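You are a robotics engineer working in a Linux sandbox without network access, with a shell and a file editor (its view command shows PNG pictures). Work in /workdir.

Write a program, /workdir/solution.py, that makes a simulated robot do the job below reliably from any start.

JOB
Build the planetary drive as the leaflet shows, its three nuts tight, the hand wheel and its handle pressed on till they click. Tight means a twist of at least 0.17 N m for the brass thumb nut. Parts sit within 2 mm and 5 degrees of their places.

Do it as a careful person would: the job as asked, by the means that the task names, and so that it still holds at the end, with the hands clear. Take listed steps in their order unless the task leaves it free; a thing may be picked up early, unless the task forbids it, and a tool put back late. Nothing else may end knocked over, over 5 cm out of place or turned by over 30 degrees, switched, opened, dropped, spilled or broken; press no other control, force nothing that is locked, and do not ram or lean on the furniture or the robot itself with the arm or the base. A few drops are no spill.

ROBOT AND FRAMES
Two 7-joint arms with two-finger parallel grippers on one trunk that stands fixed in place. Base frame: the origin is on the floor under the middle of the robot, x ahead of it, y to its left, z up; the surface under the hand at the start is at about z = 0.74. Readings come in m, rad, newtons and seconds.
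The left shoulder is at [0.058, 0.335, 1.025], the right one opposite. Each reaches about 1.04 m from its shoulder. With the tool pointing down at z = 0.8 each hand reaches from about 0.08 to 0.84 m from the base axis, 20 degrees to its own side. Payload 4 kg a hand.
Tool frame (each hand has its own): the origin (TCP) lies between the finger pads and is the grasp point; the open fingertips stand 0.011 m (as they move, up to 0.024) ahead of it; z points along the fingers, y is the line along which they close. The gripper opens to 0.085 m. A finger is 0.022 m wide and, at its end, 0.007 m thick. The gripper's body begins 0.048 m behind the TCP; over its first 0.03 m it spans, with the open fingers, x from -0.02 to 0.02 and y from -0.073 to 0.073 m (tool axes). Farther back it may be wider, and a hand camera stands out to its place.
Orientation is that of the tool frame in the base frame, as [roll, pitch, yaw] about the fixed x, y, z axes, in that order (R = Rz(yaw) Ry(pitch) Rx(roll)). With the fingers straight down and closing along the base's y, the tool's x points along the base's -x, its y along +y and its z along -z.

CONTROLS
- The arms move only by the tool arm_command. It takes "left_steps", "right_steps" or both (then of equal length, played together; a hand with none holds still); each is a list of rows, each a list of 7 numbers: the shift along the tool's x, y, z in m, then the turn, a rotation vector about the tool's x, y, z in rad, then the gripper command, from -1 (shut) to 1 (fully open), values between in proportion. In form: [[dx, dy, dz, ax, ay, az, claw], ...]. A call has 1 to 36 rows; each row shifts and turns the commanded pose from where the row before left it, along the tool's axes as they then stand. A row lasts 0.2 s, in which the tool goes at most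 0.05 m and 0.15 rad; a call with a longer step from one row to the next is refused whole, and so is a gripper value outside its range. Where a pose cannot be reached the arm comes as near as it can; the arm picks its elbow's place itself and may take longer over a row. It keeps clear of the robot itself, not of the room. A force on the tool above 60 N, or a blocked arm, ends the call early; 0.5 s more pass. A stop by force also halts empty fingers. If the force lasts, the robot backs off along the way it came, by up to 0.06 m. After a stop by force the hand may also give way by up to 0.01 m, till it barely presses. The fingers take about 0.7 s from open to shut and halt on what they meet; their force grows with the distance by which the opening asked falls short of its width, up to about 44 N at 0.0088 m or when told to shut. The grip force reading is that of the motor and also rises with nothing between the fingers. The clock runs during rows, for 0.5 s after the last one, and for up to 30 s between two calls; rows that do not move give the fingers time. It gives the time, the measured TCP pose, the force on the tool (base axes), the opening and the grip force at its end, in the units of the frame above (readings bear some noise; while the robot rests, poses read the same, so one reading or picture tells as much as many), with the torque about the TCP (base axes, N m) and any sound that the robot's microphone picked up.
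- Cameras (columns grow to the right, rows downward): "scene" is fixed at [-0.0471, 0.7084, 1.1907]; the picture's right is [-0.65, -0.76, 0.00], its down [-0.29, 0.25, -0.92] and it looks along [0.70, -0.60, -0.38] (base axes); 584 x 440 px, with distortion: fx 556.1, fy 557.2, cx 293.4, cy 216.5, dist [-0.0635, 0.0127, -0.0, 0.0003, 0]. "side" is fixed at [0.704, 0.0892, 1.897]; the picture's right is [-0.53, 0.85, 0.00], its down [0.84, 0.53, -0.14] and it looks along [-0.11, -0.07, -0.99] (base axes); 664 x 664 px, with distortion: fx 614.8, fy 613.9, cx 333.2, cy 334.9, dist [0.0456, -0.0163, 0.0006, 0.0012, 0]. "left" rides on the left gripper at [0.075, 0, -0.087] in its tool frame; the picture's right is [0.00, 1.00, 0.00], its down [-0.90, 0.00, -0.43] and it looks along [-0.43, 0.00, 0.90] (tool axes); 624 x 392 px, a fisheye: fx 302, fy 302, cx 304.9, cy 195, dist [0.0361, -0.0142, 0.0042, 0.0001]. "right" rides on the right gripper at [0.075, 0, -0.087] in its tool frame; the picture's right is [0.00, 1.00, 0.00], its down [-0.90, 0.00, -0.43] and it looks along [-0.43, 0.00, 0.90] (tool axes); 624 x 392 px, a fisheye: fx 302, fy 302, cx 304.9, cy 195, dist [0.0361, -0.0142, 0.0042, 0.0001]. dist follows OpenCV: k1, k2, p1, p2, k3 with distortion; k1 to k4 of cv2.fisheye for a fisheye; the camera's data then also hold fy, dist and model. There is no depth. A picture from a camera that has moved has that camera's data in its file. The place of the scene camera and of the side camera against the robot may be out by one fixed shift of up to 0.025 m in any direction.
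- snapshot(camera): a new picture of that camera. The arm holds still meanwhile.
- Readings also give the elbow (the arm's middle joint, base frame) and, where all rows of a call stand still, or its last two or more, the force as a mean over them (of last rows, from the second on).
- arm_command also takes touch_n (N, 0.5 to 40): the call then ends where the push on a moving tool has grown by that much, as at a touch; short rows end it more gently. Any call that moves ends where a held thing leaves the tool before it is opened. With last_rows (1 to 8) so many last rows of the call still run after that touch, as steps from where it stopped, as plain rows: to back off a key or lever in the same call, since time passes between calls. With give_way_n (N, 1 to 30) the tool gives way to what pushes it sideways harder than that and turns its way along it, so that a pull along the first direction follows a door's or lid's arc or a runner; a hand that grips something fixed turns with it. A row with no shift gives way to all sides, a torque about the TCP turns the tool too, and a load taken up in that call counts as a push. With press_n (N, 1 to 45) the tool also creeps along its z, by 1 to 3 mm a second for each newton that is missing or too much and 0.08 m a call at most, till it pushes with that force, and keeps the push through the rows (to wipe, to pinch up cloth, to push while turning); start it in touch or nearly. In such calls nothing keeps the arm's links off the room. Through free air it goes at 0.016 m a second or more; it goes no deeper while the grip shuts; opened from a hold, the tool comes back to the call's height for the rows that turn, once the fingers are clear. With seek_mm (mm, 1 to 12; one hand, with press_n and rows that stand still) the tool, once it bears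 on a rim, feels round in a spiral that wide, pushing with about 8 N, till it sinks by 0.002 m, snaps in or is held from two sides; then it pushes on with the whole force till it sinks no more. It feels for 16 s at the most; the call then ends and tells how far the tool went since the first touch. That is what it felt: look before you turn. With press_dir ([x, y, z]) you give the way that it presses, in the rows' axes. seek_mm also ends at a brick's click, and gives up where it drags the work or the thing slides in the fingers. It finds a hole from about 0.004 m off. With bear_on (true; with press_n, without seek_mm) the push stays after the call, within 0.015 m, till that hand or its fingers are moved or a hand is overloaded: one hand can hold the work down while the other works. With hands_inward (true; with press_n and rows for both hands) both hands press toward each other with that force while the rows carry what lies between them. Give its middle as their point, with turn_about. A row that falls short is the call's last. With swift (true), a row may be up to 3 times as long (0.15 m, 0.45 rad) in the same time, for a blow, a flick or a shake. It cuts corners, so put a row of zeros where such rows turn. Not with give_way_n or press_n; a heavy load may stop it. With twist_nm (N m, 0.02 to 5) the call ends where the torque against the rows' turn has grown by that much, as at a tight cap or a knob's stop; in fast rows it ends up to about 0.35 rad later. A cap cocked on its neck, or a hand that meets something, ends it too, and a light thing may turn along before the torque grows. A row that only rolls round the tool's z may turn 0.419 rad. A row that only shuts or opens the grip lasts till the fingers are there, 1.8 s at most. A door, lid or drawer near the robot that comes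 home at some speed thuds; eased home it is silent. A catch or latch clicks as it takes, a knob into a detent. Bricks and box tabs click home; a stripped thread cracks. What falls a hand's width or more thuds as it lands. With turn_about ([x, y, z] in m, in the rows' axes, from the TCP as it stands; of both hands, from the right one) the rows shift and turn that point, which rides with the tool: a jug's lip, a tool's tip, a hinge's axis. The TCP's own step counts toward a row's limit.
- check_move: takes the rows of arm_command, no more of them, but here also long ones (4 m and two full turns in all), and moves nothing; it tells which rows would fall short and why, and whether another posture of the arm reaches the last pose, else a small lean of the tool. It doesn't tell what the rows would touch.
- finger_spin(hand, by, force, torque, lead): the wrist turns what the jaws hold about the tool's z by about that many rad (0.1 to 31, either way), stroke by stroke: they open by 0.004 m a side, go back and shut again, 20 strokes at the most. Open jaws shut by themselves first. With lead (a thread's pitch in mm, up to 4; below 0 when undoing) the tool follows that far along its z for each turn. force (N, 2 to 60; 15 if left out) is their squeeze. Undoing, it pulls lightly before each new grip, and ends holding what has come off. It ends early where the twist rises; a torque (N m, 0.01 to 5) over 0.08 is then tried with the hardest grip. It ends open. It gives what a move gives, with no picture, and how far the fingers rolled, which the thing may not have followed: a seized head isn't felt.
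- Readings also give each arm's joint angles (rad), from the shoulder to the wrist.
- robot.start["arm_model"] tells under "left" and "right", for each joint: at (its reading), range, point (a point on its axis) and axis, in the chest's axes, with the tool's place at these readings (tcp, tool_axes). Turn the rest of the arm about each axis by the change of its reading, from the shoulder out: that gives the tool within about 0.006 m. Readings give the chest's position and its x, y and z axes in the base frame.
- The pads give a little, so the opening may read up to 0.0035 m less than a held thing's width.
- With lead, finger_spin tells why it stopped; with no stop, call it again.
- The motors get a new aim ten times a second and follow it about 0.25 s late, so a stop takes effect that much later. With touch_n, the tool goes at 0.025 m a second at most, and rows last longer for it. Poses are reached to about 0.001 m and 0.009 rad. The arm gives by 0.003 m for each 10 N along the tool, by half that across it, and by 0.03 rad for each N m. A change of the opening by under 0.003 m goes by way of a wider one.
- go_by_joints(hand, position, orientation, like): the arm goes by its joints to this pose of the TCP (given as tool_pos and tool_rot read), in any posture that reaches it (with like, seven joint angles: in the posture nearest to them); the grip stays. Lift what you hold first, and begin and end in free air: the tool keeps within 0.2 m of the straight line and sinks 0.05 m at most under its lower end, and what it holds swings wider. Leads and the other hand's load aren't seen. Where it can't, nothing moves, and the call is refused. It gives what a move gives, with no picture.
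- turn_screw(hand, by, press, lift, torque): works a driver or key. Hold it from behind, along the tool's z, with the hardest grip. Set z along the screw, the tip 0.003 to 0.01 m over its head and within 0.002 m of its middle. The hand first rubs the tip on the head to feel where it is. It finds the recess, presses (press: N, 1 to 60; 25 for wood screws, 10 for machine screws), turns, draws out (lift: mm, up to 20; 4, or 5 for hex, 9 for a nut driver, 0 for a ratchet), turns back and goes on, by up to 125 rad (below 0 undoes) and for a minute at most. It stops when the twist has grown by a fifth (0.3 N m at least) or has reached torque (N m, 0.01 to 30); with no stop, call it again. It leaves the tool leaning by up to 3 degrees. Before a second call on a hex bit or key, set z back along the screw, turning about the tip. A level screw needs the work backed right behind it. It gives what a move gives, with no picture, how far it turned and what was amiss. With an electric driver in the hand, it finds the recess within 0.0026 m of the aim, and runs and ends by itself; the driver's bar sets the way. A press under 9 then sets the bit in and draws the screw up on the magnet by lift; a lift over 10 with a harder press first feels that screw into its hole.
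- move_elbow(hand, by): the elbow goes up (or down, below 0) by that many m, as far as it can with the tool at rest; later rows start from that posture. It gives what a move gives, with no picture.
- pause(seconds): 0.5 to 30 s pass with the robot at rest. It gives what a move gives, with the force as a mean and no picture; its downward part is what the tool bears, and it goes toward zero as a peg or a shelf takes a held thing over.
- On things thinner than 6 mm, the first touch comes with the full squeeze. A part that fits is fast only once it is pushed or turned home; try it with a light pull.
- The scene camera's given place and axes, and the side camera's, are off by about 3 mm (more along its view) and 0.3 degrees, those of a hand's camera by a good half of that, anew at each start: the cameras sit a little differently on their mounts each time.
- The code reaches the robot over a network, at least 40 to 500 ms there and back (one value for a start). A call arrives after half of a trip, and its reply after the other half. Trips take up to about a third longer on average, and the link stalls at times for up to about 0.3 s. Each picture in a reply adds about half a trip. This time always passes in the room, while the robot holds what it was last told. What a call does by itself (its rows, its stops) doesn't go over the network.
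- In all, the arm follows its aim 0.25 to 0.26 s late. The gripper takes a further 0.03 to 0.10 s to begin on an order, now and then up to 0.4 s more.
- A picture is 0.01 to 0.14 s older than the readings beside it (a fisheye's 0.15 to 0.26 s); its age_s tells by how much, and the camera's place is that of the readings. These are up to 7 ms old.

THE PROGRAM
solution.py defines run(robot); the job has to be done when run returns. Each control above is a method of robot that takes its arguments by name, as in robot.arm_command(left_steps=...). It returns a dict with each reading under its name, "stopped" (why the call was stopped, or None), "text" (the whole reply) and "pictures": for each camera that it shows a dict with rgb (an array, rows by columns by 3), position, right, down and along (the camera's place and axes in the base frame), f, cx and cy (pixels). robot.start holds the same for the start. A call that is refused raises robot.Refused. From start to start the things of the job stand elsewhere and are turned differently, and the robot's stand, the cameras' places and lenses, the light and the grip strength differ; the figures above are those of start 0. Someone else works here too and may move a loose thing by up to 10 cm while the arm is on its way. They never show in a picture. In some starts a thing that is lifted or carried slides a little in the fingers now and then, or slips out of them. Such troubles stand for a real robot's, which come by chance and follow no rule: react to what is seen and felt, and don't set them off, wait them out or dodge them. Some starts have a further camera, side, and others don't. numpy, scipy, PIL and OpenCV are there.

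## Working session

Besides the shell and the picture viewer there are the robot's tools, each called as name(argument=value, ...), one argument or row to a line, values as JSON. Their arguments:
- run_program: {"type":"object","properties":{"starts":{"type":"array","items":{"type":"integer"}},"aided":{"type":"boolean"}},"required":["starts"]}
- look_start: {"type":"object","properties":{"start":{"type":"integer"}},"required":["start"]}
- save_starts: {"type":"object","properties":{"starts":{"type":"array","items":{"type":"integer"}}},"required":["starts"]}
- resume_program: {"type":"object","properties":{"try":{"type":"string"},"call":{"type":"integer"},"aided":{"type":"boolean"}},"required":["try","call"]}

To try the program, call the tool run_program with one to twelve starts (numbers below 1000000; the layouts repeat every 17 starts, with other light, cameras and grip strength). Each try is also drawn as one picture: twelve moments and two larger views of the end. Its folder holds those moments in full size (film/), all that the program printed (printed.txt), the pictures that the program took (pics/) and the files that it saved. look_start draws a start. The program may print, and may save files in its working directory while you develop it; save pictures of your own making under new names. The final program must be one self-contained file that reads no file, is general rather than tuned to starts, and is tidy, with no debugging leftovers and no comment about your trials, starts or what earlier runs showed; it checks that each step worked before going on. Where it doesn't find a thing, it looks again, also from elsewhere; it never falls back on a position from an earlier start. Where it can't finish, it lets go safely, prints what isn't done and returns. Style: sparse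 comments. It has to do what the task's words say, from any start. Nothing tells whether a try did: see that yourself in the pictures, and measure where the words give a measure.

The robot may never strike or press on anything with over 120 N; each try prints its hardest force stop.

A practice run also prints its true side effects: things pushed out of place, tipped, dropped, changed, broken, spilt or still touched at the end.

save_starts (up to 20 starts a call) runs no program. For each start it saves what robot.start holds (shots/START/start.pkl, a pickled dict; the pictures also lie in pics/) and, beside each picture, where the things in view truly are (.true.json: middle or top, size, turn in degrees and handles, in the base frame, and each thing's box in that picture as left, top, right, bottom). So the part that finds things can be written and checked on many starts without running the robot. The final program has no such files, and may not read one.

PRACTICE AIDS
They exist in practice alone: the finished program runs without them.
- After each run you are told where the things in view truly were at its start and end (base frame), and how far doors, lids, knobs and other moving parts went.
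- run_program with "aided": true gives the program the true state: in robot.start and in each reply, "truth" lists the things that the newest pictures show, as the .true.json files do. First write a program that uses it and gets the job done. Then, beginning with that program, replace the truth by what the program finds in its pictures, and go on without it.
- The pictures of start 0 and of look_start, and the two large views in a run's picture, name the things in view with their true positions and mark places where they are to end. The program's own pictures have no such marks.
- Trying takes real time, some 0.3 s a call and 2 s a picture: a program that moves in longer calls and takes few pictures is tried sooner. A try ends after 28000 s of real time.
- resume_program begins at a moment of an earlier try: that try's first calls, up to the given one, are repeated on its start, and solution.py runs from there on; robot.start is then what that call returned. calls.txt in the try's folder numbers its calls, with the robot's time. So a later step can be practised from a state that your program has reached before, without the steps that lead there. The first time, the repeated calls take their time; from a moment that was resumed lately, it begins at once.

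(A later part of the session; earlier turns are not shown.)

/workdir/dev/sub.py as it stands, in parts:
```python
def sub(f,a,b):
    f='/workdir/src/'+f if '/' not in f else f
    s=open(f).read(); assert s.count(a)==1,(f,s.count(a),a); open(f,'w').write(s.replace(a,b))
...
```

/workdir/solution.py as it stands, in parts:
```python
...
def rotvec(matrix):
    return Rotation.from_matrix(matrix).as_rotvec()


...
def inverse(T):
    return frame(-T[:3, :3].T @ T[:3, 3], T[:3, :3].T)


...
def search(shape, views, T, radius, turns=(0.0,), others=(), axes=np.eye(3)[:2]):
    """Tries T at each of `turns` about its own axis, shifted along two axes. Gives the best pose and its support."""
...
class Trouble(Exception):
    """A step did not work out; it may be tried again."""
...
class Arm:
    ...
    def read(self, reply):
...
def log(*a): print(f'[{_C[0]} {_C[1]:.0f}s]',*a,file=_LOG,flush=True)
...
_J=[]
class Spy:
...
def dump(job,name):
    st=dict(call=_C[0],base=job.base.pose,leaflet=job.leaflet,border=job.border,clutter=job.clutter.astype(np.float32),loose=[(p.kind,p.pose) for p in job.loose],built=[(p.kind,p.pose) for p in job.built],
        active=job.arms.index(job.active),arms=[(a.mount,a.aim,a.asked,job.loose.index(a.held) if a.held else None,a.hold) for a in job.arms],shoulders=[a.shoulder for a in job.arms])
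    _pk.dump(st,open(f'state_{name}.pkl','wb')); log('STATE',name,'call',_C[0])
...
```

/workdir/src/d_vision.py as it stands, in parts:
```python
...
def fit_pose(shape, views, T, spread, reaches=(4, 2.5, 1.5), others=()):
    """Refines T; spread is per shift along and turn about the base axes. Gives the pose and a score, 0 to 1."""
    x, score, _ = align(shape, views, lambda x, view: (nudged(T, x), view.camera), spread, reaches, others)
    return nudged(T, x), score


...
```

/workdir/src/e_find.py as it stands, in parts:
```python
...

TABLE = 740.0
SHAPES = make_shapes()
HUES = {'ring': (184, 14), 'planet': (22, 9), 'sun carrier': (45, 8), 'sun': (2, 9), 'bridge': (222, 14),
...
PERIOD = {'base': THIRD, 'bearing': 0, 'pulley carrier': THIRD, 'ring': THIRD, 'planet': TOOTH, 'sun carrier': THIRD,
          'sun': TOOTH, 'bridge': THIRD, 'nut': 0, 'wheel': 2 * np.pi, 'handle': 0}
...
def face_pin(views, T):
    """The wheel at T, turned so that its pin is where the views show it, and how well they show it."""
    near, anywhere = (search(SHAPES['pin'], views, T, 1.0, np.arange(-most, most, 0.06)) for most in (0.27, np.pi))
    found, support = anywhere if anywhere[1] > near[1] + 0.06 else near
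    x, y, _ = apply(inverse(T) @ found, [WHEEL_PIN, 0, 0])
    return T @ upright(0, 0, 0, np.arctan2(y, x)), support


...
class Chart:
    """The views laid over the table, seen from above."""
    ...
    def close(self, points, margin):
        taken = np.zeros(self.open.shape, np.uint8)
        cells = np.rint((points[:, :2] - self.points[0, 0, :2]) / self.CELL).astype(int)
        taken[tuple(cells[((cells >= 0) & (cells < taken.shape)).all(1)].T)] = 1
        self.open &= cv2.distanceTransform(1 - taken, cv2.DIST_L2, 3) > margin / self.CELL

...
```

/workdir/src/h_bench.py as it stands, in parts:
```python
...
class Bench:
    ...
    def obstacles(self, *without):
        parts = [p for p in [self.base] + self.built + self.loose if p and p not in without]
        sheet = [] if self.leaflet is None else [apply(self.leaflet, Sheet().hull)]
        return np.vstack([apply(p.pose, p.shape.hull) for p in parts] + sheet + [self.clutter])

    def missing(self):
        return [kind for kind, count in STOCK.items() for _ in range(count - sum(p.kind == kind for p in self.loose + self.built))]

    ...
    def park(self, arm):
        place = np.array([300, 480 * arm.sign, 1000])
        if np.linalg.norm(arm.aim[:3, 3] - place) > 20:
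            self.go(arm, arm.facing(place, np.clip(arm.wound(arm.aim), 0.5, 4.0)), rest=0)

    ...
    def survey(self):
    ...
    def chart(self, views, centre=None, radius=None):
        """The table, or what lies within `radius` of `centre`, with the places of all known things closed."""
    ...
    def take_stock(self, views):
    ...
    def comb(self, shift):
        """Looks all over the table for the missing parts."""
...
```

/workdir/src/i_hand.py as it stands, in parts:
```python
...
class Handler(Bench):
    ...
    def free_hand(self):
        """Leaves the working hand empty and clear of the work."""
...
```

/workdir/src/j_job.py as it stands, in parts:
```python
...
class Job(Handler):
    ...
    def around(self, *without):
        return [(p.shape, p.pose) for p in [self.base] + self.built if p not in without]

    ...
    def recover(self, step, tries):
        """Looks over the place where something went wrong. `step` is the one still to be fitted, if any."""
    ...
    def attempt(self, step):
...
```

```bash
cd /workdir; cat src/h_bench.py src/i_hand.py
```

```text
# ---------------------------------------------------------------- the bench and what lies on it

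STOCK = {'ring': 2, 'bridge': 1, 'sun carrier': 1, 'planet': 6, 'sun': 1, 'handle': 1, 'nut': 3, 'wheel': 1,
         'pulley carrier': 1, 'bearing': 2}


class Bench:
    """Both arms and what they have seen."""

    def __init__(self, robot):
        self.robot = robot
        self.arms = [Arm(robot, 'left'), Arm(robot, 'right')]
        self.active = None
        self.base = self.leaflet = self.border = None
        self.loose, self.built = [], []
        self.clutter = np.zeros((0, 3))

    def obstacles(self, *without):
        parts = [p for p in [self.base] + self.built + self.loose if p and p not in without]
        sheet = [] if self.leaflet is None else [apply(self.leaflet, Sheet().hull)]
        return np.vstack([apply(p.pose, p.shape.hull) for p in parts] + sheet + [self.clutter])

    def missing(self):
        return [kind for kind, count in STOCK.items() for _ in range(count - sum(p.kind == kind for p in self.loose + self.built))]

    def neighbours(self, part):
        return [(p.shape, p.pose) for p in [self.base] + self.built + self.loose
                if p is not part and apart(p.place, part.place) < p.shape.radius + part.shape.radius + 60]

    def travel(self, arm, T, opening=None, rest=1):
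        if self.active is not arm:
            for other in self.arms:
                if other is not arm:
                    self.park(other)
            self.active = arm
        self.go(arm, T, opening, rest)

    def go(self, arm, T, opening=None, rest=1):
        T = arm.leaned(T)
        if opening is not None:
            arm.asked = opening
        for _ in range(2):
            path, speed = route(arm, T, self.obstacles(arm.held)), 150 if arm.held else 240
            rows = arm.rows(path, speed)
            if path[-1][2, 3] > T[2, 3] + 0.01:
                rows += [arm.row()] + arm.rows([T], speed, path[-1])
            if not arm.send(rows + [arm.row()] * rest):
                raise Trouble(f'the {arm.side} hand was stopped: {arm.reply["stopped"]}')
            arm.trim()
            if np.linalg.norm(arm.tool[:3, 3] - T[:3, 3]) < 6:
                return
        raise Trouble(f'the {arm.side} hand fell short')

    def park(self, arm):
        place = np.array([300, 480 * arm.sign, 1000])
        if np.linalg.norm(arm.aim[:3, 3] - place) > 20:
            self.go(arm, arm.facing(place, np.clip(arm.wound(arm.aim), 0.5, 4.0)), rest=0)

    def clear_above(self, arm, T, gap):
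        """The lowest pose over T that leaves the open hand this gap."""
        points = self.obstacles()
        for up in range(0, 300, 10):
            above = arm.leaned(shifted(T, up * UP))
            if clearance(above, 85, points) > gap and hand_corners(above, 85)[:, 2].min() > TABLE + gap:
                return above
        raise Trouble('no room for the hand')

    def look_from(self, arm, place, wound=0.1, pitch=0.0):
        self.travel(arm, self.clear_above(arm, arm.facing(place, wound, pitch), 25), opening=85)
        return arm.look()

    def circle(self, place, height, arm=None):
        """Pictures of a place from four sides."""
        arm = arm or min(self.arms, key=lambda a: max(apart(place, a.shoulder), 660) - 40 * (a is self.active))
        over = np.array([*place[:2], TABLE + height])
        over -= polar(np.clip(apart(over, arm.shoulder) - 690, 0, 0.4 * height), arm.bearing(over))
        wounds = (0.1, 1.6, 3.1, 4.6)
        return [self.look_from(arm, over, wound) for wound in (wounds if arm.wound(arm.aim) < 2.5 else wounds[::-1])]

    def sweep(self, arm, shift=0.0):
        """Pictures of the table on this arm's side."""
        x, y = self.base.place[:2]
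        y += 250 * arm.sign + shift
        return [self.look_from(arm, [x + ahead, y, TABLE + up - abs(shift)], pitch=pitch)
                for ahead, up, pitch in ((-250, 220, 0.0), (-90, 225, 0.1), (50, 240, 0.4))]

    def survey(self):
        views = [[arm.view(self.robot.start)] if arm.side in self.robot.start['pictures'] else [] for arm in self.arms]
        for place in ([450, 130, 1020], [480, 0, 960], [520, 200, 980], [500, -150, 980]):
            views[0].append(self.look_from(self.arms[0], np.array(place, float), pitch=0.2))
            found = Chart(sum(views, []), (350, -400), (900, 450)).find('base', 1, least=0.22)
            if found:
                break
        else:
            raise Trouble('the base was not found')
        self.base = Part('base', upright(*found[0][:3, 3], wrap(yaw_of(found[0]), THIRD)))
        for arm, group in zip(self.arms, views):
            group += self.sweep(arm) + self.circle(self.base.place, 150, arm)
        self.base.pose, mounts, score = calibrate([g[-7:] for g in views], self.base.pose)
        log('base', np.round(self.base.place, 2), yaw_of(self.base.pose), score)
        if score < 0.3:
            raise Trouble('the base does not look as it should')
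        for arm, group, mount in zip(self.arms, views, mounts):
            arm.mount = mount
            log(np.round(mount[:3, 3] - MOUNT[:3, 3], 2), np.round(1000 * rotvec(mount[:3, :3] @ MOUNT[:3, :3].T), 1))
            for view in group:
                view.mount = mount
        views = sum(views, [])
        self.leaflet = find_leaflet(views, self.base.pose)
        self.take_stock(views)
        if self.missing():
            self.comb(70)

    def chart(self, views, centre=None, radius=None):
        """The table, or what lies within `radius` of `centre`, with the places of all known things closed."""
        low, high = self.base.place[:2] + [-385, -620], self.base.place[:2] + [400, 550]
        if centre is not None:
            low, high = centre[:2] - radius, centre[:2] + radius
        chart = Chart(views, low, high)
        chart.close(self.obstacles(), 7)
        return chart

    def take_stock(self, views):
        chart = self.chart(views)
        self.border = chart.border()
        for kind, count in STOCK.items():
            self.loose += [Part(kind, T) for T in chart.find(kind, count, self.border)]
        if self.border is not None:
            foreign = chart.open & (chart.points[..., 1] < self.border - 25) & (chart.blend('clutter') > 0.5)
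            self.clutter = chart.points[foreign][::2] + 35 * UP

    def sight(self, part, views, any_turn=False):
        """Brings a standing part's pose up to date. False where it is not there."""
        views = sorted(views, key=lambda v: -clarity(v, part.place + polar(part.shape.radius, np.arange(6))).mean())[:3]
        pose, score = locate(part.kind, views, part.pose, 9, self.neighbours(part), any_turn or PERIOD[part.kind] == TOOTH)
        match = colour_match(part.kind, views, pose)
        log(f'  seen {part.kind} {np.round(pose[:3, 3] - part.place, 1)} score {score:.2f} colour {match:.2f}')
        if score * match > 0.3:
            part.pose = pose
        return score * match > 0.3

    def trace(self, kind, views, centre, radius):
        """Looks for a missing part that may lie any way up, and takes a closer look at what it finds."""
        known = [(p.kind, p.pose) for p in [self.base] + self.built + self.loose]
        pose, score = find_stray(kind, views, known, centre, radius)
        if score > 0.1:
            part = Part(kind, pose)
            close = self.circle(part.middle, part.middle[2] - TABLE + 65 + part.shape.radius)
            pose, score = find_stray(kind, close, known, part.middle, part.shape.radius + 35)
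            if score < 0.3:
                pose, score = part.pose, fit_freely(kind, views + close, part.pose, self.neighbours(part))[1]
            views = views + close
        log(f'  traced {kind} score {score:.2f}', pose is not None and f'at {np.round(pose[:3, 3], 1)} tilt {np.degrees(tilt_of(pose)):.0f}')
        if score < 0.3:
            return False
        part = Part(kind, pose)
        if tilt_of(pose) < 0.12 and abs(pose[2, 3] - TABLE) < 3:
            part.pose = upright(*pose[:2, 3], TABLE, yaw_of(pose))
            self.sight(part, views, any_turn=True)
        self.loose.append(part)
        return True

    def look_round(self, views, centre, radius=140):
        """Checks the loose parts round `centre` and looks there for those that are missing."""
        for part in [p for p in self.loose if apart(p.place, centre) < radius + p.shape.radius]:
            if not (part.standing and self.sight(part, views)):
                self.loose.remove(part)
        for kind in self.missing():
            if not self.trace(kind, views, centre, radius):
                self.loose += [Part(kind, T) for T in self.chart(views, centre, radius + 40).find(kind, 1, self.border, 0.45)]

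    def comb(self, shift):
        """Looks all over the table for the missing parts."""
        arms = sorted(self.arms, key=lambda arm: arm is not self.active)
        chart = self.chart([view for arm in arms for view in self.sweep(arm, shift)])
        for kind in self.missing():
            places = [T[:3, 3] for T in chart.find(kind, 1, self.border)] + list(chart.peaks(kind))
            for place in [p for p in places if self.border is None or p[1] > self.border - 120][:3]:
                if kind in self.missing():
                    self.look_round(self.circle(place, 170), place, 70)


# ---------------------------------------------------------------- taking, carrying and setting down

class Handler(Bench):
    def arm_costs(self):
        return [(arm, 0 if arm is self.active else 1.5) for arm in self.arms]

    def plan_direct(self, part, target):
        """(cost, (arm, grasp)) for taking the part to the target in one grip."""
        return best_grasp(self.arm_costs(), part, SLIGHT, self.obstacles(part),
                          lambda arm, H: target.best(arm, H, part.pose @ H)[0])

    def free_spots(self, part):
        points = self.obstacles(part)
        spots = np.mgrid[self.base.place[0] - 300:self.base.place[0] - 60:20, -240:330:20].reshape(2, -1).T
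        room = cKDTree(points[::3, :2]).query(spots)[0] - part.shape.radius
        cost = np.linalg.norm(spots - self.base.place[:2] + [150, 0], axis=1) + 8 * np.maximum(55 - room, 0)
        spots = spots[np.argsort(cost)][room[np.argsort(cost)] > 20][:40:4]
        across = np.array([not part.standing, 0.0, 0.0])
        return [Target(part.width, alike('nut', upright(*spot, TABLE))[::2], 20, points, across=across) for spot in spots]

    def plan_relay(self, part):
        """(cost, (arm, grasp)) for moving the part to a spot that is handier."""
        spots = self.free_spots(part)
        return best_grasp(self.arm_costs(), part, STEEP, self.obstacles(part),
                          lambda arm, H: self.best_spot(arm, H, part.pose @ H, spots)[0])

    @staticmethod
    def best_spot(arm, grasp, start, spots):
        for rank, spot in enumerate(spots):
            cost, goal = spot.best(arm, grasp, start)
            if goal is not None:
                return cost + 0.3 * rank, goal
        return np.inf, None

    def fetch(self, kind, target):
        """Takes a part of this kind in a grip that serves for the target. Gives the arm that holds it."""
        for _ in range(4):
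            parts = [p for p in self.loose if p.kind == kind]
            if not parts:
                raise Trouble(f'no {kind} in sight')
            plans = [(*self.plan_direct(p, target), p) for p in parts]
            cost, choice, part = min(plans, key=lambda plan: plan[0])
            log('direct', [float(round(p[0], 1)) for p in plans])
            if cost > 9:
                plans = [(*self.plan_relay(p), p) for p in parts]
                relay = min(plans, key=lambda plan: plan[0])
                log('relay', [float(round(p[0], 1)) for p in plans])
                if relay[0] + 6 < cost:
                    self.pick(relay[2], *relay[1])
                    self.set_down(relay[1][0])
                    continue
            if choice is None:
                self.stand_up(part)
                continue
            self.pick(part, *choice)
            return choice[0]
        raise Trouble(f'the {kind} stays out of reach')

    def pick(self, part, arm, grasp):
        T, before = part.pose @ grasp, part.pose
        log('pick', part.kind, arm.side, np.round(part.place), 'yaw', round(arm.yaw_and_lean(T)[0], 2), 'lean', round(np.degrees(leaning(T) / 15)))
        self.travel(arm, self.clear_above(arm, shifted(T, max(30, part.shape.height - 5) * UP), 12), opening=85)
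        if not self.sight(part, [arm.look()]):
            raise Trouble(f'the {part.kind} is not where it was')
        turn = yaw_of(inverse(before) @ part.pose) * (PERIOD[part.kind] != THIRD)
        T = part.pose @ upright(0, 0, 0, -turn) @ grasp
        self.seize(part, arm, T, UP * np.clip(TABLE + part.shape.height + 4 - hand_corners(T, part.width)[:, 2].min(), 12, 22))

    def seize(self, part, arm, T, lead):
        """Comes down to T shifted by `lead`, goes on to T, grips the part and lifts it."""
        start, way = shifted(T, lead), lead / np.linalg.norm(lead)
        arm.move(arm.leaned(shifted(start, (arm.aim[2, 3] - start[2, 3]) * UP)), opening=part.width + SPARE, rest=1)
        arm.move(start)
        arm.settle(start, 1.2, 2)
        arm.move(shifted(arm.aim, way * (way @ (T - arm.tool)[:3, 3])), touch_n=5)
        if way @ (arm.tool - T)[:3, 3] > 2.5 and arm.reply['stopped']:
            raise Trouble(f'the fingers met something over the {part.kind}')
        arm.grip(0)
        log(f'  gripped {arm.opening:.1f} err {np.round(arm.tool[:3, 3] - T[:3, 3], 1)} F {arm.force}')
        if not -4 - 2 * (not part.standing) < arm.opening - part.width < 2:
            raise Trouble(f'the {part.kind} is not between the fingers')
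        hold = inverse(arm.tool) @ part.pose
        pad = apply(inverse(arm.tool) @ T, [0, 0, fingertip(part.width)])
        square = rot(np.cross(hold[:3, 2], hold[:3, 2] * [1, 0, 1]))
        arm.held, arm.hold = part, frame(pad * [1, 0, 1], square) @ shifted(hold, -pad)
        self.lift(arm, 25)

    def stand_up(self, part):
        """Turns a fallen part upright, or as near to it as one grip allows, onto a free spot."""
        choice = best_waist_grip(self.arm_costs(), part, self.obstacles(part))[1]
        if choice is None:
            raise Trouble(f'no way to grip the {part.kind}')
        arm, T, part.width, lead = choice
        log('stand up', part.kind, arm.side, np.round(part.place), f'tilt {np.degrees(tilt_of(part.pose)):.0f} wound {arm.wound(T):.1f} lean {np.degrees(leaning(T) / 15):.0f} width', part.width)
        self.travel(arm, self.clear_above(arm, shifted(T, lead + 10 * UP), 8), part.width + SPARE)
        self.seize(part, arm, T, lead)
        self.set_down(arm)

    def stand_all_up(self):
        for _ in range(6):
            fallen = [p for p in self.loose if not p.standing]
            if not fallen:
                return
            self.stand_up(fallen[0])
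        raise Trouble(f'the {fallen[0].kind} does not stay upright')

    def free_hand(self):
        """Leaves the working hand empty and clear of the work."""
        arm = self.active
        if arm.has_lost():
            self.loose.remove(arm.held)
            arm.held = None
        elif not arm.held and arm.asked < arm.opening - 1:
            arm.grip(min(arm.opening + 8, 85))
        if arm.tool[2, 3] < TABLE + 150:
            self.lift(arm, 35)
        if arm.held:
            self.set_down(arm)

    def lift(self, arm, by):
        if not arm.move(arm.leaned(shifted(arm.aim, by * UP)), speed=120):
            raise Trouble(f'the {arm.side} hand was stopped: {arm.reply["stopped"]}')
        arm.trim()

    def check_hold(self, arm):
        """Measures how the part lies in the fingers."""
        part, view = arm.held, arm.look()
        if arm.has_lost():
            raise Trouble(f'the {part.kind} has slipped out')
        if part.kind == 'wheel':
            arm.hold = inverse(arm.tool) @ face_pin([view], arm.tool @ arm.hold)[0]
        T = arm.tool @ arm.hold
        turns = np.arange(-5, 6) * min(0.05, 1.5 / part.shape.radius) * bool(PERIOD[part.kind])
        found, support = search(part.shape, [view], T, 4, np.unique(turns), axes=np.array([arm.tool[:3, 1], np.cross(arm.tool[:3, 1], T[:3, 2])]))
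        spin = 0.05 * bool(PERIOD[part.kind])
        fixed = fit_in_hand(part.shape, view, arm.hold, [1, 0.5, 0, 0, 0, spin])
        start = inverse(arm.tool) @ found
        moved = fit_in_hand(part.shape, view, start, [1, 0.5, 0, 0, 0, spin])
        free = fit_in_hand(part.shape, view, max(fixed, moved, key=lambda f: f[2])[0], [1, 0.5, 1, 0.002, 0.03, spin])
        for name, (hold, x, score) in (('fixed', fixed), ('moved', moved), ('free', free)):
            d = inverse(arm.hold) @ hold
            log(f'  hold {name} {np.round(hold[:3, 3] - arm.hold[:3, 3], 2)} {np.round(np.degrees(rotvec(hold[:3, :3] @ arm.hold[:3, :3].T)), 1)} score {score:.2f}')
        fixed = moved if moved[2] > fixed[2] + 0.03 else fixed
        hold, x, score = free if part.kind in ('ring', 'bridge') or free[2] > fixed[2] + 0.08 else fixed
        if score > 0.3:
            arm.hold = hold

    def release(self, arm, pose):
        part = arm.held
        arm.grip(part.width + 6)
        part.pose, part.width, arm.held = pose, GRIPS[part.kind][1], None
        return part

    def set_down(self, arm):
        part, needed, standing = arm.held, upright_pitch(arm.hold), arm.held.standing
        spots = self.free_spots(part)
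        for limit in np.radians([58, 50, 42, 34, 20]):
            grasp = resting(part, arm.hold, np.clip(needed, -limit, limit))
            goal = self.best_spot(arm, grasp, arm.aim, spots)[1]
            if goal is not None and arm.can_follow(goal @ grasp):
                break
        else:
            raise Trouble(f'no room to set down the {part.kind}')
        T = goal @ grasp
        log('set down at', np.round(goal[:3, 3]), f'needed {np.degrees(needed):.0f} limit {np.degrees(limit):.0f} wound {arm.wound(T):.1f}')
        self.travel(arm, shifted(T, 12 * UP))
        arm.move(shifted(arm.aim, -UP * (arm.tool[2, 3] - T[2, 3] + 0.5)), touch_n=3)
        pose = arm.tool @ arm.hold
        log('  down', np.round(arm.tool[:3, 3] - T[:3, 3], 1), arm.reply['stopped'], arm.reply[arm.side + '_joint angles'])
        self.release(arm, upright(*pose[:2, 3], TABLE, yaw_of(pose)) if standing else shifted(pose, UP))
        self.lift(arm, apply(pose, part.shape.skin)[:, 2].max() - TABLE + 15)
        if not standing:
            self.look_round(self.circle(part.middle, 170), part.middle, 90)
```

```bash
cd /workdir; cat src/j_job.py; cat dev/main1.py dev/z_dev.py dev/build.py
```

```text
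# ---------------------------------------------------------------- the job

NUT_SEAT, THREAD, THREAD_LENGTH, FIRST_TURN = 87.4, 1.0, 6.2, 0.9
CARRIER_YAW = np.pi / 3
FASTENED = ('nut', 'wheel', 'handle')


class Step:
    """`seat` gives the part's place, `rise` is how far above that it first touches, and the hand lets go `short` above it."""

    def __init__(self, kind, seat, rise, put, finish=None, short=0.0):
        self.kind, self.seat, self.rise, self.put, self.finish, self.short = kind, seat, rise, put, finish, short


class Job(Handler):
    def seat(self, height, radius=0.0, angle=0.0, yaw=0.0):
        return self.base.pose @ upright(*polar(radius, angle)[:2], height, yaw)

    def inward(self, T):
        return (self.base.place - T[:3, 3]) * [1, 1, 0] / PIN_CIRCLE

    def carrier(self):
        return [p for p in self.built if 'carrier' in p.kind][-1]

    def planets(self):
        return [p for p in self.built[self.built.index(self.carrier()):] if p.kind == 'planet']

    def carrier_turn(self):
        """How far the uppermost carrier is turned from where the leaflet has it."""
        return wrap(yaw_of(inverse(self.base.pose) @ self.carrier().pose) - CARRIER_YAW, THIRD)

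    def steps(self):
        def planet(height, spoke):
            a = CARRIER_YAW + self.carrier_turn() + spoke
            return self.seat(height, PIN_CIRCLE - 0.6, a, -2 * a - TOOTH / 2)

        def sun(height):
            nominal = CARRIER_YAW + 4 * self.carrier_turn()
            planets = [inverse(self.base.pose) @ p.pose for p in self.planets()]
            wanted = np.array([2 * np.arctan2(T[1, 3], T[0, 3]) - yaw_of(T) + TOOTH / 2 for T in planets])
            return self.seat(height, yaw=nominal + np.angle(np.exp(12j * (wanted - nominal)).sum()) / 12)

        def stage(height):
            return [Step('ring', lambda: self.seat(height), 94.5 - height, self.slide_on),
                    *(Step('planet', lambda a=a: planet(height, a), 16.5, self.mesh) for a in SPOKES)]

        return [
            Step('bearing', lambda: self.seat(9), 7.5, self.slide_on),
            Step('pulley carrier', lambda: self.seat(10.5, yaw=CARRIER_YAW), 5.5, self.slide_on),
            *stage(30.2),
            Step('sun carrier', lambda: sun(30.2), 13.5, self.mesh),
            *stage(55.2),
            Step('sun', lambda: sun(55.2), 13.5, self.mesh, self.set_train),
            Step('bridge', lambda: self.seat(80.4), 25, self.slide_on),
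            Step('bearing', lambda: self.seat(82.9), 22.5, self.slide_on, self.push_home, short=8.5),
            *(Step('nut', lambda a=a: self.seat(NUT_SEAT, STUD_CIRCLE, a), 9, self.start_thread, self.screw_down, THREAD_LENGTH)
              for a in SPOKES),
            Step('wheel', lambda: self.seat(96.3, yaw=-np.pi / 2), 8.5, self.press_on),
            Step('handle', lambda: self.built[-1].pose @ upright(WHEEL_PIN, 0, 11.7), 15, self.press_on)]

    def target(self, step):
        kind, seat = step.kind, step.seat()
        return Target(GRIPS[kind][1], alike(kind, shifted(seat, step.short * UP)), step.rise - step.short, self.obstacles(*self.loose),
                      FIRST_TURN * (kind == 'nut'), self.inward(seat) * (kind == 'planet'))

    def fit(self, step):
        self.stand_all_up()
        target = self.target(step)
        arm = self.fetch(step.kind, target)
        goal = self.bring(arm, target)
        step.put(arm, goal)
        part = self.release(arm, goal if step.kind == 'nut' else shifted(goal, -step.short * UP))
        self.loose.remove(part)
        self.built.append(part)
        if not self.inspect(arm) and step.kind not in FASTENED:
            self.built.pop()
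            raise Trouble(f'the {part.kind} is not seated')

    def bring(self, arm, target):
        """Brings the held part just over the target. Gives the one of its poses that it is headed for."""
        part = arm.held
        goal = target.best(arm, shifted(inverse(arm.hold), 1.5 * UP), arm.aim)[1]
        if goal is None:
            raise Trouble(f'the {part.kind} cannot be brought to its place in this grip')
        self.travel(arm, shifted(goal, UP * (target.rise + 10)) @ inverse(arm.hold))
        self.check_hold(arm)
        T = shifted(goal, (target.rise + 3) * UP) @ inverse(arm.hold)
        if not arm.move(T, speed=100):
            raise Trouble(f'the {part.kind} met something on the way down')
        holes = polar(STUD_CIRCLE, np.array(SPOKES)) if part.kind in ('ring', 'bridge') else [[0, 0, 0]]
        miss = arm.settle(T, 0.5, points=apply(arm.hold, holes))
        log(f'  over seat: yaw {arm.yaw_and_lean(T)[0]:.2f} lean {np.degrees(leaning(T) / 15):.0f} miss {miss:.2f}', where(arm, goal))
        return goal

    @staticmethod
    def above(arm, goal):
        return (arm.tool @ arm.hold)[2, 3] - goal[2, 3]

    def lower(self, arm, goal, force, beyond=4.0):
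        arm.move(shifted(arm.aim, -UP * (self.above(arm, goal) + beyond)), touch_n=force)
        log('  lowered', where(arm, goal))
        if arm.has_lost():
            raise Trouble(f'the {arm.held.kind} has slipped out')

    def seek(self, arm, goal):
        arm.send([arm.row()] * 3, press_n=12, seek_mm=3, press_dir=list(-arm.aim[2, :3]))
        log('  sought', where(arm, goal))

    def slide_on(self, arm, goal):
        self.lower(arm, goal, 10, 0.0 if arm.held.kind == 'bearing' and self.built else 4.0)
        for _ in range(2):
            if self.above(arm, goal) > 1.7:
                self.seek(arm, goal)
        if self.above(arm, goal) > 1.7:
            raise Trouble(f'the {arm.held.kind} does not go down')

    def mesh(self, arm, goal):
        """Lowers a gear without pushing, as the carriers tip easily. Where its teeth land on others, it is turned a little."""
        for turn in (0, 0.13, -0.13, 0.26):
            if turn:
                T = shifted(goal @ upright(0, 0, 0, turn), 0.7 * self.inward(goal) + UP * (self.above(arm, goal) + 2)) @ inverse(arm.hold)
                arm.move(T, speed=100)
                arm.settle(T, 0.6, 2)
            self.lower(arm, goal, 4, 0.0)
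            if self.above(arm, goal) > 11.5:
                self.lower(arm, goal, 4, 0.0)
            if self.above(arm, goal) < 6:
                return
        raise Trouble(f'the {arm.held.kind} does not mesh')

    def press_on(self, arm, goal):
        for force in (12, 10, 10):
            self.lower(arm, goal, force, 10)
            if arm.heard('click', 'snap'):
                return
        raise Trouble(f'the {arm.held.kind} does not click')

    def start_thread(self, arm, goal):
        for again in range(3):
            self.lower(arm, goal, 5)
            if again:
                self.seek(arm, goal)
            arm.move(shifted(arm.aim, -1.5 * UP))
            arm.turn(inverse(arm.hold), FIRST_TURN, THREAD)
            log('  turned', where(arm, goal))
            arm.move(shifted(arm.aim, 14 * UP), touch_n=6)
            log('  pulled', where(arm, goal))
            if self.above(arm, goal) < 2:
                return
            arm.turn(inverse(arm.hold), -FIRST_TURN)
        raise Trouble('the nut does not take the thread')

    def inspect(self, arm):
        """Draws back from the last part built and tells whether it is seen in its place."""
        part = self.built[-1]
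        self.lift(arm, max(TABLE + 135, part.place[2] + part.shape.height + 25) - (arm.aim[2, 3] - 24))
        arm.move(opening=85, rest=4)
        views = [arm.look()]
        seated = self.seated(part, views)
        if seated or part.kind == 'planet':
            self.follow_train(views)
        return seated

    def seated(self, part, views):
        pose, score = fit_pose(part.shape, views, part.pose, (1, 1, 1, 0, 0, 0.1 * bool(PERIOD[part.kind])), others=self.around(part))
        log(f'  built {part.kind} {np.round(pose[:3, 3] - part.place, 2)} yaw {np.degrees(yaw_of(inverse(part.pose) @ pose)):.1f} score {score:.2f}')
        if part.kind == 'wheel':
            part.pose = part.pose @ upright(0, 0, 0, yaw_of(inverse(part.pose) @ pose))
        return score > 0.35 and np.linalg.norm(pose[:3, 3] - part.place) < 2.5

    def around(self, *without):
        return [(p.shape, p.pose) for p in [self.base] + self.built if p not in without]

    def follow_train(self, views):
        """The carrier turns freely; this finds how it and its planets stand now."""
        if len(self.built) < 2 or any(p.kind == 'bridge' for p in self.built):
            return
        carrier, planets = self.carrier(), self.planets()
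        best = 0.0, 0.0
        for turn in (0, -0.1, 0.1, -0.2, 0.2):
            swing = self.base.pose @ upright(0, 0, 0, turn) @ inverse(self.base.pose)
            others = self.around(carrier, *planets) + [(p.shape, swing @ p.pose) for p in planets]
            pose, score = fit_pose(carrier.shape, views, swing @ carrier.pose, (1, 1, 0, 0, 0, 0.1), others=others)
            best = max(best, (score - 0.1 * abs(turn), yaw_of(inverse(carrier.pose) @ pose)))
        if best[0] > 0.25:
            self.turn_train(best[1])
        log(f'  carrier by {np.degrees(best[1]):.1f} to {np.degrees(self.carrier_turn()):.1f} score {best[0]:.2f}')
        if len(planets) == 3:
            found = [locate('planet', views, p.pose, 2.5, self.around(p)) for p in planets]
            arms = np.array([T[:2, 3] @ [1, 1j] for T, _ in found]), np.array([p.place[:2] @ [1, 1j] for p in planets])
            log('  planets', np.round([s for _, s in found], 2))
            if min(score for _, score in found) > 0.3:
                self.turn_train(np.angle(np.vdot(arms[1] - arms[1].mean(), arms[0])))
                for planet, (T, _) in zip(planets, found):
                    planet.pose = upright(*planet.place, yaw_of(T))
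            log(f'  carrier to {np.degrees(self.carrier_turn()):.1f}')

    def turn_train(self, angle):
        swing = self.base.pose @ upright(0, 0, 0, angle) @ inverse(self.base.pose)
        for part in self.built[self.built.index(self.carrier()):]:
            if part.kind != 'ring':
                part.pose = swing @ part.pose @ upright(0, 0, 0, angle * {'planet': -3, 'sun': 3}.get(part.kind, 0))

    def stroke(self, part, place, level):
        """The arm, the grasp, and the first and last yaw of the widest clockwise sweep in which it can hold the part."""
        points, best = self.obstacles(part), (0,)
        for arm, penalty in self.arm_costs():
            yaws = arm.bearing(place) + arm.sign * np.arange(0.2, 5.15, 0.1)[::-arm.sign]
            for pitch in np.radians([0, 9, -9, 14, -14]):
                grasp, count = grasp_at((level - 7 * abs(pitch)) * UP, 0, pitch, part.width), 0
                for i, yaw in enumerate(yaws):
                    T = upright(*place, yaw) @ grasp
                    count = count + 1 if arm.reaches(T) and clearance(T, part.width + SPARE, points) > 2 else 0
                    if count > best[0] + penalty:
                        best = count, arm, grasp, yaws[i - count + 1], yaw
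                if best[0] == len(yaws):
                    break
        if best[0] < 5:
            raise Trouble(f'no room to turn the {part.kind}')
        return best[1:]

    def reach_down(self, arm, T, opening):
        self.travel(arm, shifted(T, 22 * UP), opening)
        arm.settle(shifted(T, 22 * UP), 1.0, 2)
        return arm.move(shifted(arm.aim, -UP * (arm.tool[2, 3] - T[2, 3])), touch_n=5)

    def set_train(self):
        """Turns the sun gear till the planets stand between the studs, as on the leaflet."""
        sun = self.built[-1]
        for _ in range(3):
            if abs(self.carrier_turn()) < 0.035:
                return
            arm, grasp, first, last = self.stroke(sun, sun.place, 28)
            angle = np.clip(4 * self.carrier_turn() + 0.05 * np.sign(self.carrier_turn()), last - first, first - last)
            yaw = np.clip(arm.yaw_and_lean(arm.aim)[0], last + max(angle, 0), first + min(angle, 0))
            self.reach_down(arm, upright(*sun.place, yaw) @ grasp, sun.width + SPARE)
            arm.grip(sun.width - 5)
            before = arm.yaw_and_lean(arm.tool)[0]
            arm.turn(grasp, angle, twist_nm=0.15)
            self.turn_train((arm.yaw_and_lean(arm.tool)[0] - before) / 4)
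            arm.grip(sun.width + SPARE)
            self.inspect(arm)
        if abs(self.carrier_turn()) > 0.06:
            raise Trouble('the planets do not come to stand between the studs')

    def push_home(self):
        """The ribs keep the fingers from taking the bearing all the way, so their tips push it."""
        poses = [self.seat(0, yaw=yaw) @ grasp_at((self.built[-1].place[2] - TABLE + 7.8) * UP, 0, pitch, 14)
                 for pitch in (0, 0.1, -0.1) for yaw in np.pi / 6 + np.arange(6) * np.pi / 3]
        _, (arm, T) = cheapest([(penalty + leaning(T) + turning(arm, arm.aim, T), (arm, T))
                                for arm, penalty in self.arm_costs() for T in poses if arm.reaches(T)], lambda *_: 0)
        self.reach_down(arm, shifted(T, 3 * UP), 14)
        arm.move(shifted(arm.aim, -UP * (arm.tool[2, 3] - T[2, 3] + 6)), touch_n=12)
        high = arm.tool[2, 3] - T[2, 3]
        log('  pushed', np.round(arm.tool[:3, 3] - T[:3, 3], 1), arm.force)
        self.lift(arm, 35)
        if high > 2:
            raise Trouble('the bearing does not go down')

    def screw_down(self):
        nut, floor = self.built[-1], TABLE + NUT_SEAT
        arm, grasp, first, last = self.stroke(nut, [*nut.place[:2], floor], 9.0)
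        log('  strokes', arm.side, round(leaning(grasp) / 15, 2), first, last)

        def poise(yaw):
            if abs(arm.yaw_and_lean(arm.aim)[0] - yaw) > 0.02:
                arm.turn(grasp, arm.yaw_and_lean(arm.aim)[0] - yaw)
            arm.settle(upright(*nut.place[:2], max(nut.place[2] - 1, floor), yaw) @ grasp, 1.0, 4, height=1.2)

        def tighten(torque):
            poise((first + last) / 2 + 0.2)
            arm.read(self.robot.finger_spin(hand=arm.side, by=0.8, lead=THREAD, torque=torque))
            arm.aim, arm.asked = arm.tool, nut.width + SPARE
            return 'twist' in (arm.reply['stopped'] or '')

        self.reach_down(arm, upright(*nut.place, first) @ grasp, nut.width + SPARE)
        for _ in range(int(50 / (first - last)) + 3):
            poise(first)
            arm.grip(nut.width - 4.5)
            if arm.opening < nut.width - 2.5:
                raise Trouble('the nut is not between the fingers')
            free = arm.turn(grasp, first - last, THREAD * (nut.place[2] > floor + 1.5), twist_nm=0.1)
            nut.pose = shifted(nut.pose, UP * THREAD * (arm.yaw_and_lean(arm.tool)[0] - first) / (2 * np.pi))
            log(f'  stroke at {nut.place[2] - floor:.2f} tool {(arm.tool @ inverse(grasp))[2, 3] - floor:.1f} w {arm.opening:.1f} F {arm.force}')
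            arm.grip(nut.width + SPARE)
            left = nut.place[2] - floor
            if (not free or left < -0.5) and (tighten(0.25) or left < 0.3 and tighten(0.2)):
                break
        else:
            raise Trouble('the nut does not get tight')
        log(f'  tight at {left:.2f}')
        if left > 2.5:
            raise Trouble('the nut jams above its seat')
        nut.pose = upright(*nut.place[:2], floor)
        self.inspect(arm)

    def adopt(self, step, views):
        """Takes a part that is missing as built where it has fallen into its place."""
        part = Part(step.kind, step.seat())
        if PERIOD[part.kind] == TOOTH:
            part.pose = upright(*part.place, yaw_of(locate(part.kind, views, part.pose, 1, self.around())[0]))
        if self.seated(part, views) and colour_match(part.kind, views, part.pose) > 0.4:
            self.built.append(part)
            self.follow_train(views)

    def recover(self, step, tries):
        """Looks over the place where something went wrong. `step` is the one still to be fitted, if any."""
        centre = apply(self.active.tool, [0, 0, 24])
        self.free_hand()
        views = self.circle(centre, 170)
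        if apart(centre, self.base.place) < 120:
            self.follow_train(views)
            if step and step.kind in self.missing() and step.kind not in FASTENED:
                self.adopt(step, views)
        self.look_round(views, centre)
        if self.missing():
            self.comb((0, 70, -70)[tries % 3])

    def attempt(self, step):
        count = len(self.built)
        for tries in range(8):
            try:
                if tries:
                    self.recover(step if len(self.built) == count else None, tries)
                if len(self.built) == count:
                    self.fit(step)
                return step.finish and step.finish()
            except (Trouble, self.robot.Refused) as trouble:
                log('TROUBLE', trouble)
                reason = trouble
        raise reason
def run(robot):
    robot=Spy(robot)
    job=restore(robot,BLOB) if BLOB else Job(robot); _J.append(job)
    try:
        if not BLOB: job.survey(); dump(job,'00')
        for i,step in enumerate(job.steps()):
            if i<len(job.built): continue
            log('=====',i,step.kind)
            job.attempt(step); dump(job,f'{i+1:02d}')
        job.park(job.active); print('done')
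    except Exception:
        log(_tb.format_exc()); print(_tb.format_exc()[-300:])


import pickle as _pk, base64 as _b64, time as _time, traceback as _tb
np.set_printoptions(suppress=True, linewidth=200)
_LOG=open('log.txt','w')
_C=[0,0.0]
def log(*a): print(f'[{_C[0]} {_C[1]:.0f}s]',*a,file=_LOG,flush=True)
_N=[0]
_view=Arm.view
def _view2(self,reply):
    v=_view(self,reply); _N[0]+=1; v.n=_N[0]
    _pk.dump(dict(png=cv2.imencode('.png',v.rgb)[1],f=v.focal[0],fy=v.focal[1],cx=v.centre[0],cy=v.centre[1],dist=v.dist,tool=v.tool,mount=v.mount,opening=v.opening,side=self.side,
        held=self.held and self.held.kind,hold=self.hold,parts=[(p.kind,p.pose) for p in _J[0].built+_J[0].loose+[_J[0].base] if p] if _J else []),open(f'w_{_N[0]:03d}.pkl','wb'))
    log(f'   (look {_N[0]} {self.side})',np.round(self.reply.get(self.side+'_joint angles',[0]),1))
    return v
Arm.view=_view2
_J=[]
class Spy:
    def __init__(s,r): s.r=r; s.start=r.start; s.Refused=r.Refused
    def __getattr__(s,k):
        f=getattr(s.r,k)
        def g(**kw):
            o=f(**kw); _C[0]+=1; _C[1]=o.get('time',_C[1])
            extra=[l for l in o['text'].split('\n') if not l.startswith(('time:','left_','right_','chest ')) and 'joints allow' not in l and k!='snapshot']
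            if extra: log('   !',k,[e.replace('the force on the tool changed by as much as was asked; the commanded pose now lies on the row\'s line, as far along as the tool got','touch') for e in extra])
            return o
        return g
def dump(job,name):
    st=dict(call=_C[0],base=job.base.pose,leaflet=job.leaflet,border=job.border,clutter=job.clutter.astype(np.float32),loose=[(p.kind,p.pose) for p in job.loose],built=[(p.kind,p.pose) for p in job.built],
        active=job.arms.index(job.active),arms=[(a.mount,a.aim,a.asked,job.loose.index(a.held) if a.held else None,a.hold) for a in job.arms],shoulders=[a.shoulder for a in job.arms])
    _pk.dump(st,open(f'state_{name}.pkl','wb')); log('STATE',name,'call',_C[0])
def restore(robot,blob):
    st=_pk.loads(_b64.b64decode(blob))
    job=Job(robot); _C[0]=st['call']
    job.base=Part('base',st['base']); job.leaflet=st['leaflet']; job.border=st['border']; job.clutter=st['clutter']
    job.loose=[Part(*p) for p in st['loose']]; job.built=[Part(*p) for p in st['built']]; job.active=job.arms[st['active']]
    for a,(m,aim,asked,held,hold) in zip(job.arms,st['arms']):
        a.mount,a.aim,a.asked,a.hold=m,aim,asked,hold; a.held=None if held is None else job.loose[held]
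        if np.linalg.norm(a.aim[:3,3]-a.tool[:3,3])>6 or np.abs(a.aim-a.tool)[:3,:3].max()>0.03: log('DIVERGED',a.side,np.round(a.aim-a.tool,2)[:3].ravel()); a.aim=a.tool
    return job
_send=Arm.send
def _send2(self,rows,**o):
    want=self.aim
    for r in rows: want=want@frame(1000*np.array(r[:3]),rot(r[3:6]))
    ok=_send(self,rows,**o)
    if VERBOSE: log('      .',self.side[0],len(rows),o or '',np.round(self.tool[:3,3]-want[:3,3],1),np.round(1000*rotvec(self.tool[:3,:3]@want[:3,:3].T)),'F',self.force,'w',round(self.opening,1))
    return ok
Arm.send=_send2
VERBOSE=False
def where(arm, goal):
    E = arm.tool @ arm.hold
    return f'{np.round(E[:3, 3] - goal[:3, 3], 2)} rot {np.round(np.degrees(rotvec(E[:3, :3] @ goal[:3, :3].T)), 1)} F {arm.force} w {arm.opening:.1f}'
import sys,glob,base64,pickle
# usage: build.py main.py [state.pkl]
s=''.join(open(f).read() for f in sorted(glob.glob('/workdir/src/[a-y]_*.py')))+open('/workdir/dev/z_dev.py').read()
blob=None
if len(sys.argv)>2:
    b=open(sys.argv[2],'rb').read(); blob=base64.b64encode(b).decode(); print('call',pickle.loads(b)['call'])
s+=f'\nBLOB={blob!r}\n'+open(sys.argv[1]).read()
open('/workdir/solution.py','w').write(s); compile(s,'s','exec')
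```

```bash
cd /workdir; cat dev/sub.py; cp -r src bak/src_027; python - <<'E'
import sys; sys.path.insert(0,'dev')
from sub import *
sub('src/h_bench.py',"""        self.take_stock(views)
        if self.missing():
            self.comb(70)
""","""        self.take_stock(views)
""")
sub('src/h_bench.py',"""        chart = Chart(views, low, high)
        chart.close(self.obstacles(), 7)
""","""        chart = Chart(views, low, high)
        chart.close(self.obstacles(), 7)
        chart.open &= chart.points[..., 0] < WALL - 15
""")
sub('src/e_find.py',"TABLE = 740.0\n","TABLE, WALL = 740.0, 1020.0\n")
sub('src/j_job.py',"""                if tries:
                    self.recover(step if len(self.built) == count else None, tries)
""","""                if tries:
                    self.recover(step if len(self.built) == count else None, tries)
                elif self.missing() and not self.built:
                    self.comb(70)
""")
sub('src/j_job.py',"""        pose, score = fit_pose(part.shape, views, part.pose, (1, 1, 1, 0, 0, 0.1 * bool(PERIOD[part.kind])), others=self.around(part))
""","""        if part.kind == 'wheel':
            part.pose = face_pin(views, part.pose)[0]
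        pose, score = fit_pose(part.shape, views, part.pose, (1, 1, 1, 0, 0, 0.1 * bool(PERIOD[part.kind])), others=self.around(part))
""")
E
grep -n "WALL" src/*.py; ls runs | tail -5
```

```text
def sub(f,a,b):
    f='/workdir/src/'+f if '/' not in f else f
    s=open(f).read(); assert s.count(a)==1,(f,s.count(a),a); open(f,'w').write(s.replace(a,b))
def cut(f,a,b,new):
    f='/workdir/src/'+f if '/' not in f else f
    s=open(f).read(); i=s.index(a); j=s.index(b,i) if b else len(s); open(f,'w').write(s[:i]+new+s[j:])
src/e_find.py:3:TABLE, WALL = 740.0, 1020.0
src/h_bench.py:119:        chart.open &= chart.points[..., 0] < WALL - 15
026_start61
026_start64
026_start66
026_start67
027_start66
```

```bash
cd /workdir; python - <<'E'
import sys; sys.path.insert(0,'dev')
from sub import *
sub('src/e_find.py',"TABLE, WALL = 740.0, 1020.0\n","TABLE = 740.0\n")
sub('src/h_bench.py',"        chart.open &= chart.points[..., 0] < WALL - 15\n","        chart.open &= chart.points[..., 0] < FARTHEST\n")
sub('src/h_bench.py',"""         'pulley carrier': 1, 'bearing': 2}
""","""         'pulley carrier': 1, 'bearing': 2}
FARTHEST = 1005.0
""")
sub('src/j_job.py',"""            except (Trouble, self.robot.Refused) as trouble:
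                log('TROUBLE', trouble)
                reason = trouble
        raise reason
""","""            except Exception as trouble:
                log('TROUBLE', trouble if isinstance(trouble, Trouble) else _tb.format_exc())
                print(f'{step.kind}: {trouble}')
        raise Trouble(f'the {step.kind} could not be fitted')

    def withdraw(self):
        \"\"\"Lets go of whatever is held and takes the hand clear.\"\"\"
        for _ in range(3 * bool(self.active)):
            try:
                self.free_hand()
                return self.park(self.active)
            except Exception as trouble:
                print(f'withdrawing: {trouble}')


def run(robot):
    job = Job(robot)
    steps = job.steps()
    try:
        job.survey()
        while steps:
            job.attempt(steps[0])
            steps.pop(0)
        print('The drive is built.')
    except Exception as trouble:
        log(_tb.format_exc())
        print(f'Stopped: {trouble}. Not done: {", ".join(step.kind for step in steps)}.')
    job.withdraw()
""")
open('dev/main1.py','w').write('''
_run=run; _init=Job.__init__; _attempt=Job.attempt
def _init2(self,robot): _init(self,robot); _J.append(self)
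def _attempt2(self,step):
    dump(self,f'{len(self.built):02d}'); log('=====',len(self.built),step.kind); return _attempt(self,step)
Job.__init__=_init2; Job.attempt=_attempt2
def run(robot): _run(Spy(robot))
''')
open('dev/final.py','w').write('''import glob,re,ast
s=''.join(open(f).read() for f in sorted(glob.glob('/workdir/src/[a-y]_*.py')))
out=[]
for l in s.split('\\n'):
    if l.strip().startswith('log('): continue
    out.append(l)
s='\\n'.join(out)
assert not re.search(r'\\blog\\(|[^.]\\bwhere\\(|_tb|open\\(',s), re.search(r'\\blog\\(|[^.]\\bwhere\\(|_tb|open\\(',s)
compile(s,'s','exec')
open('/workdir/solution.py','w').write(s); print(len(out),'lines')
''')
sub('src/i_hand.py',"""        for name, (hold, x, score) in (('fixed', fixed), ('moved', moved), ('free', free)):
            d = inverse(arm.hold) @ hold
            log(f'  hold {name} {np.round(hold[:3, 3] - arm.hold[:3, 3], 2)} {np.round(np.degrees(rotvec(hold[:3, :3] @ arm.hold[:3, :3].T)), 1)} score {score:.2f}')
""","""        log('  hold', *(f'{name} {np.round(hold[:3, 3] - arm.hold[:3, 3], 1)} {np.round(np.degrees(rotvec(hold[:3, :3] @ arm.hold[:3, :3].T)), 1)} {score:.2f};' for name, (hold, x, score) in (('fixed', fixed), ('moved', moved), ('free', free))))
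""")
E
python dev/final.py; python dev/build.py dev/main1.py
```

```text
1883 lines
```

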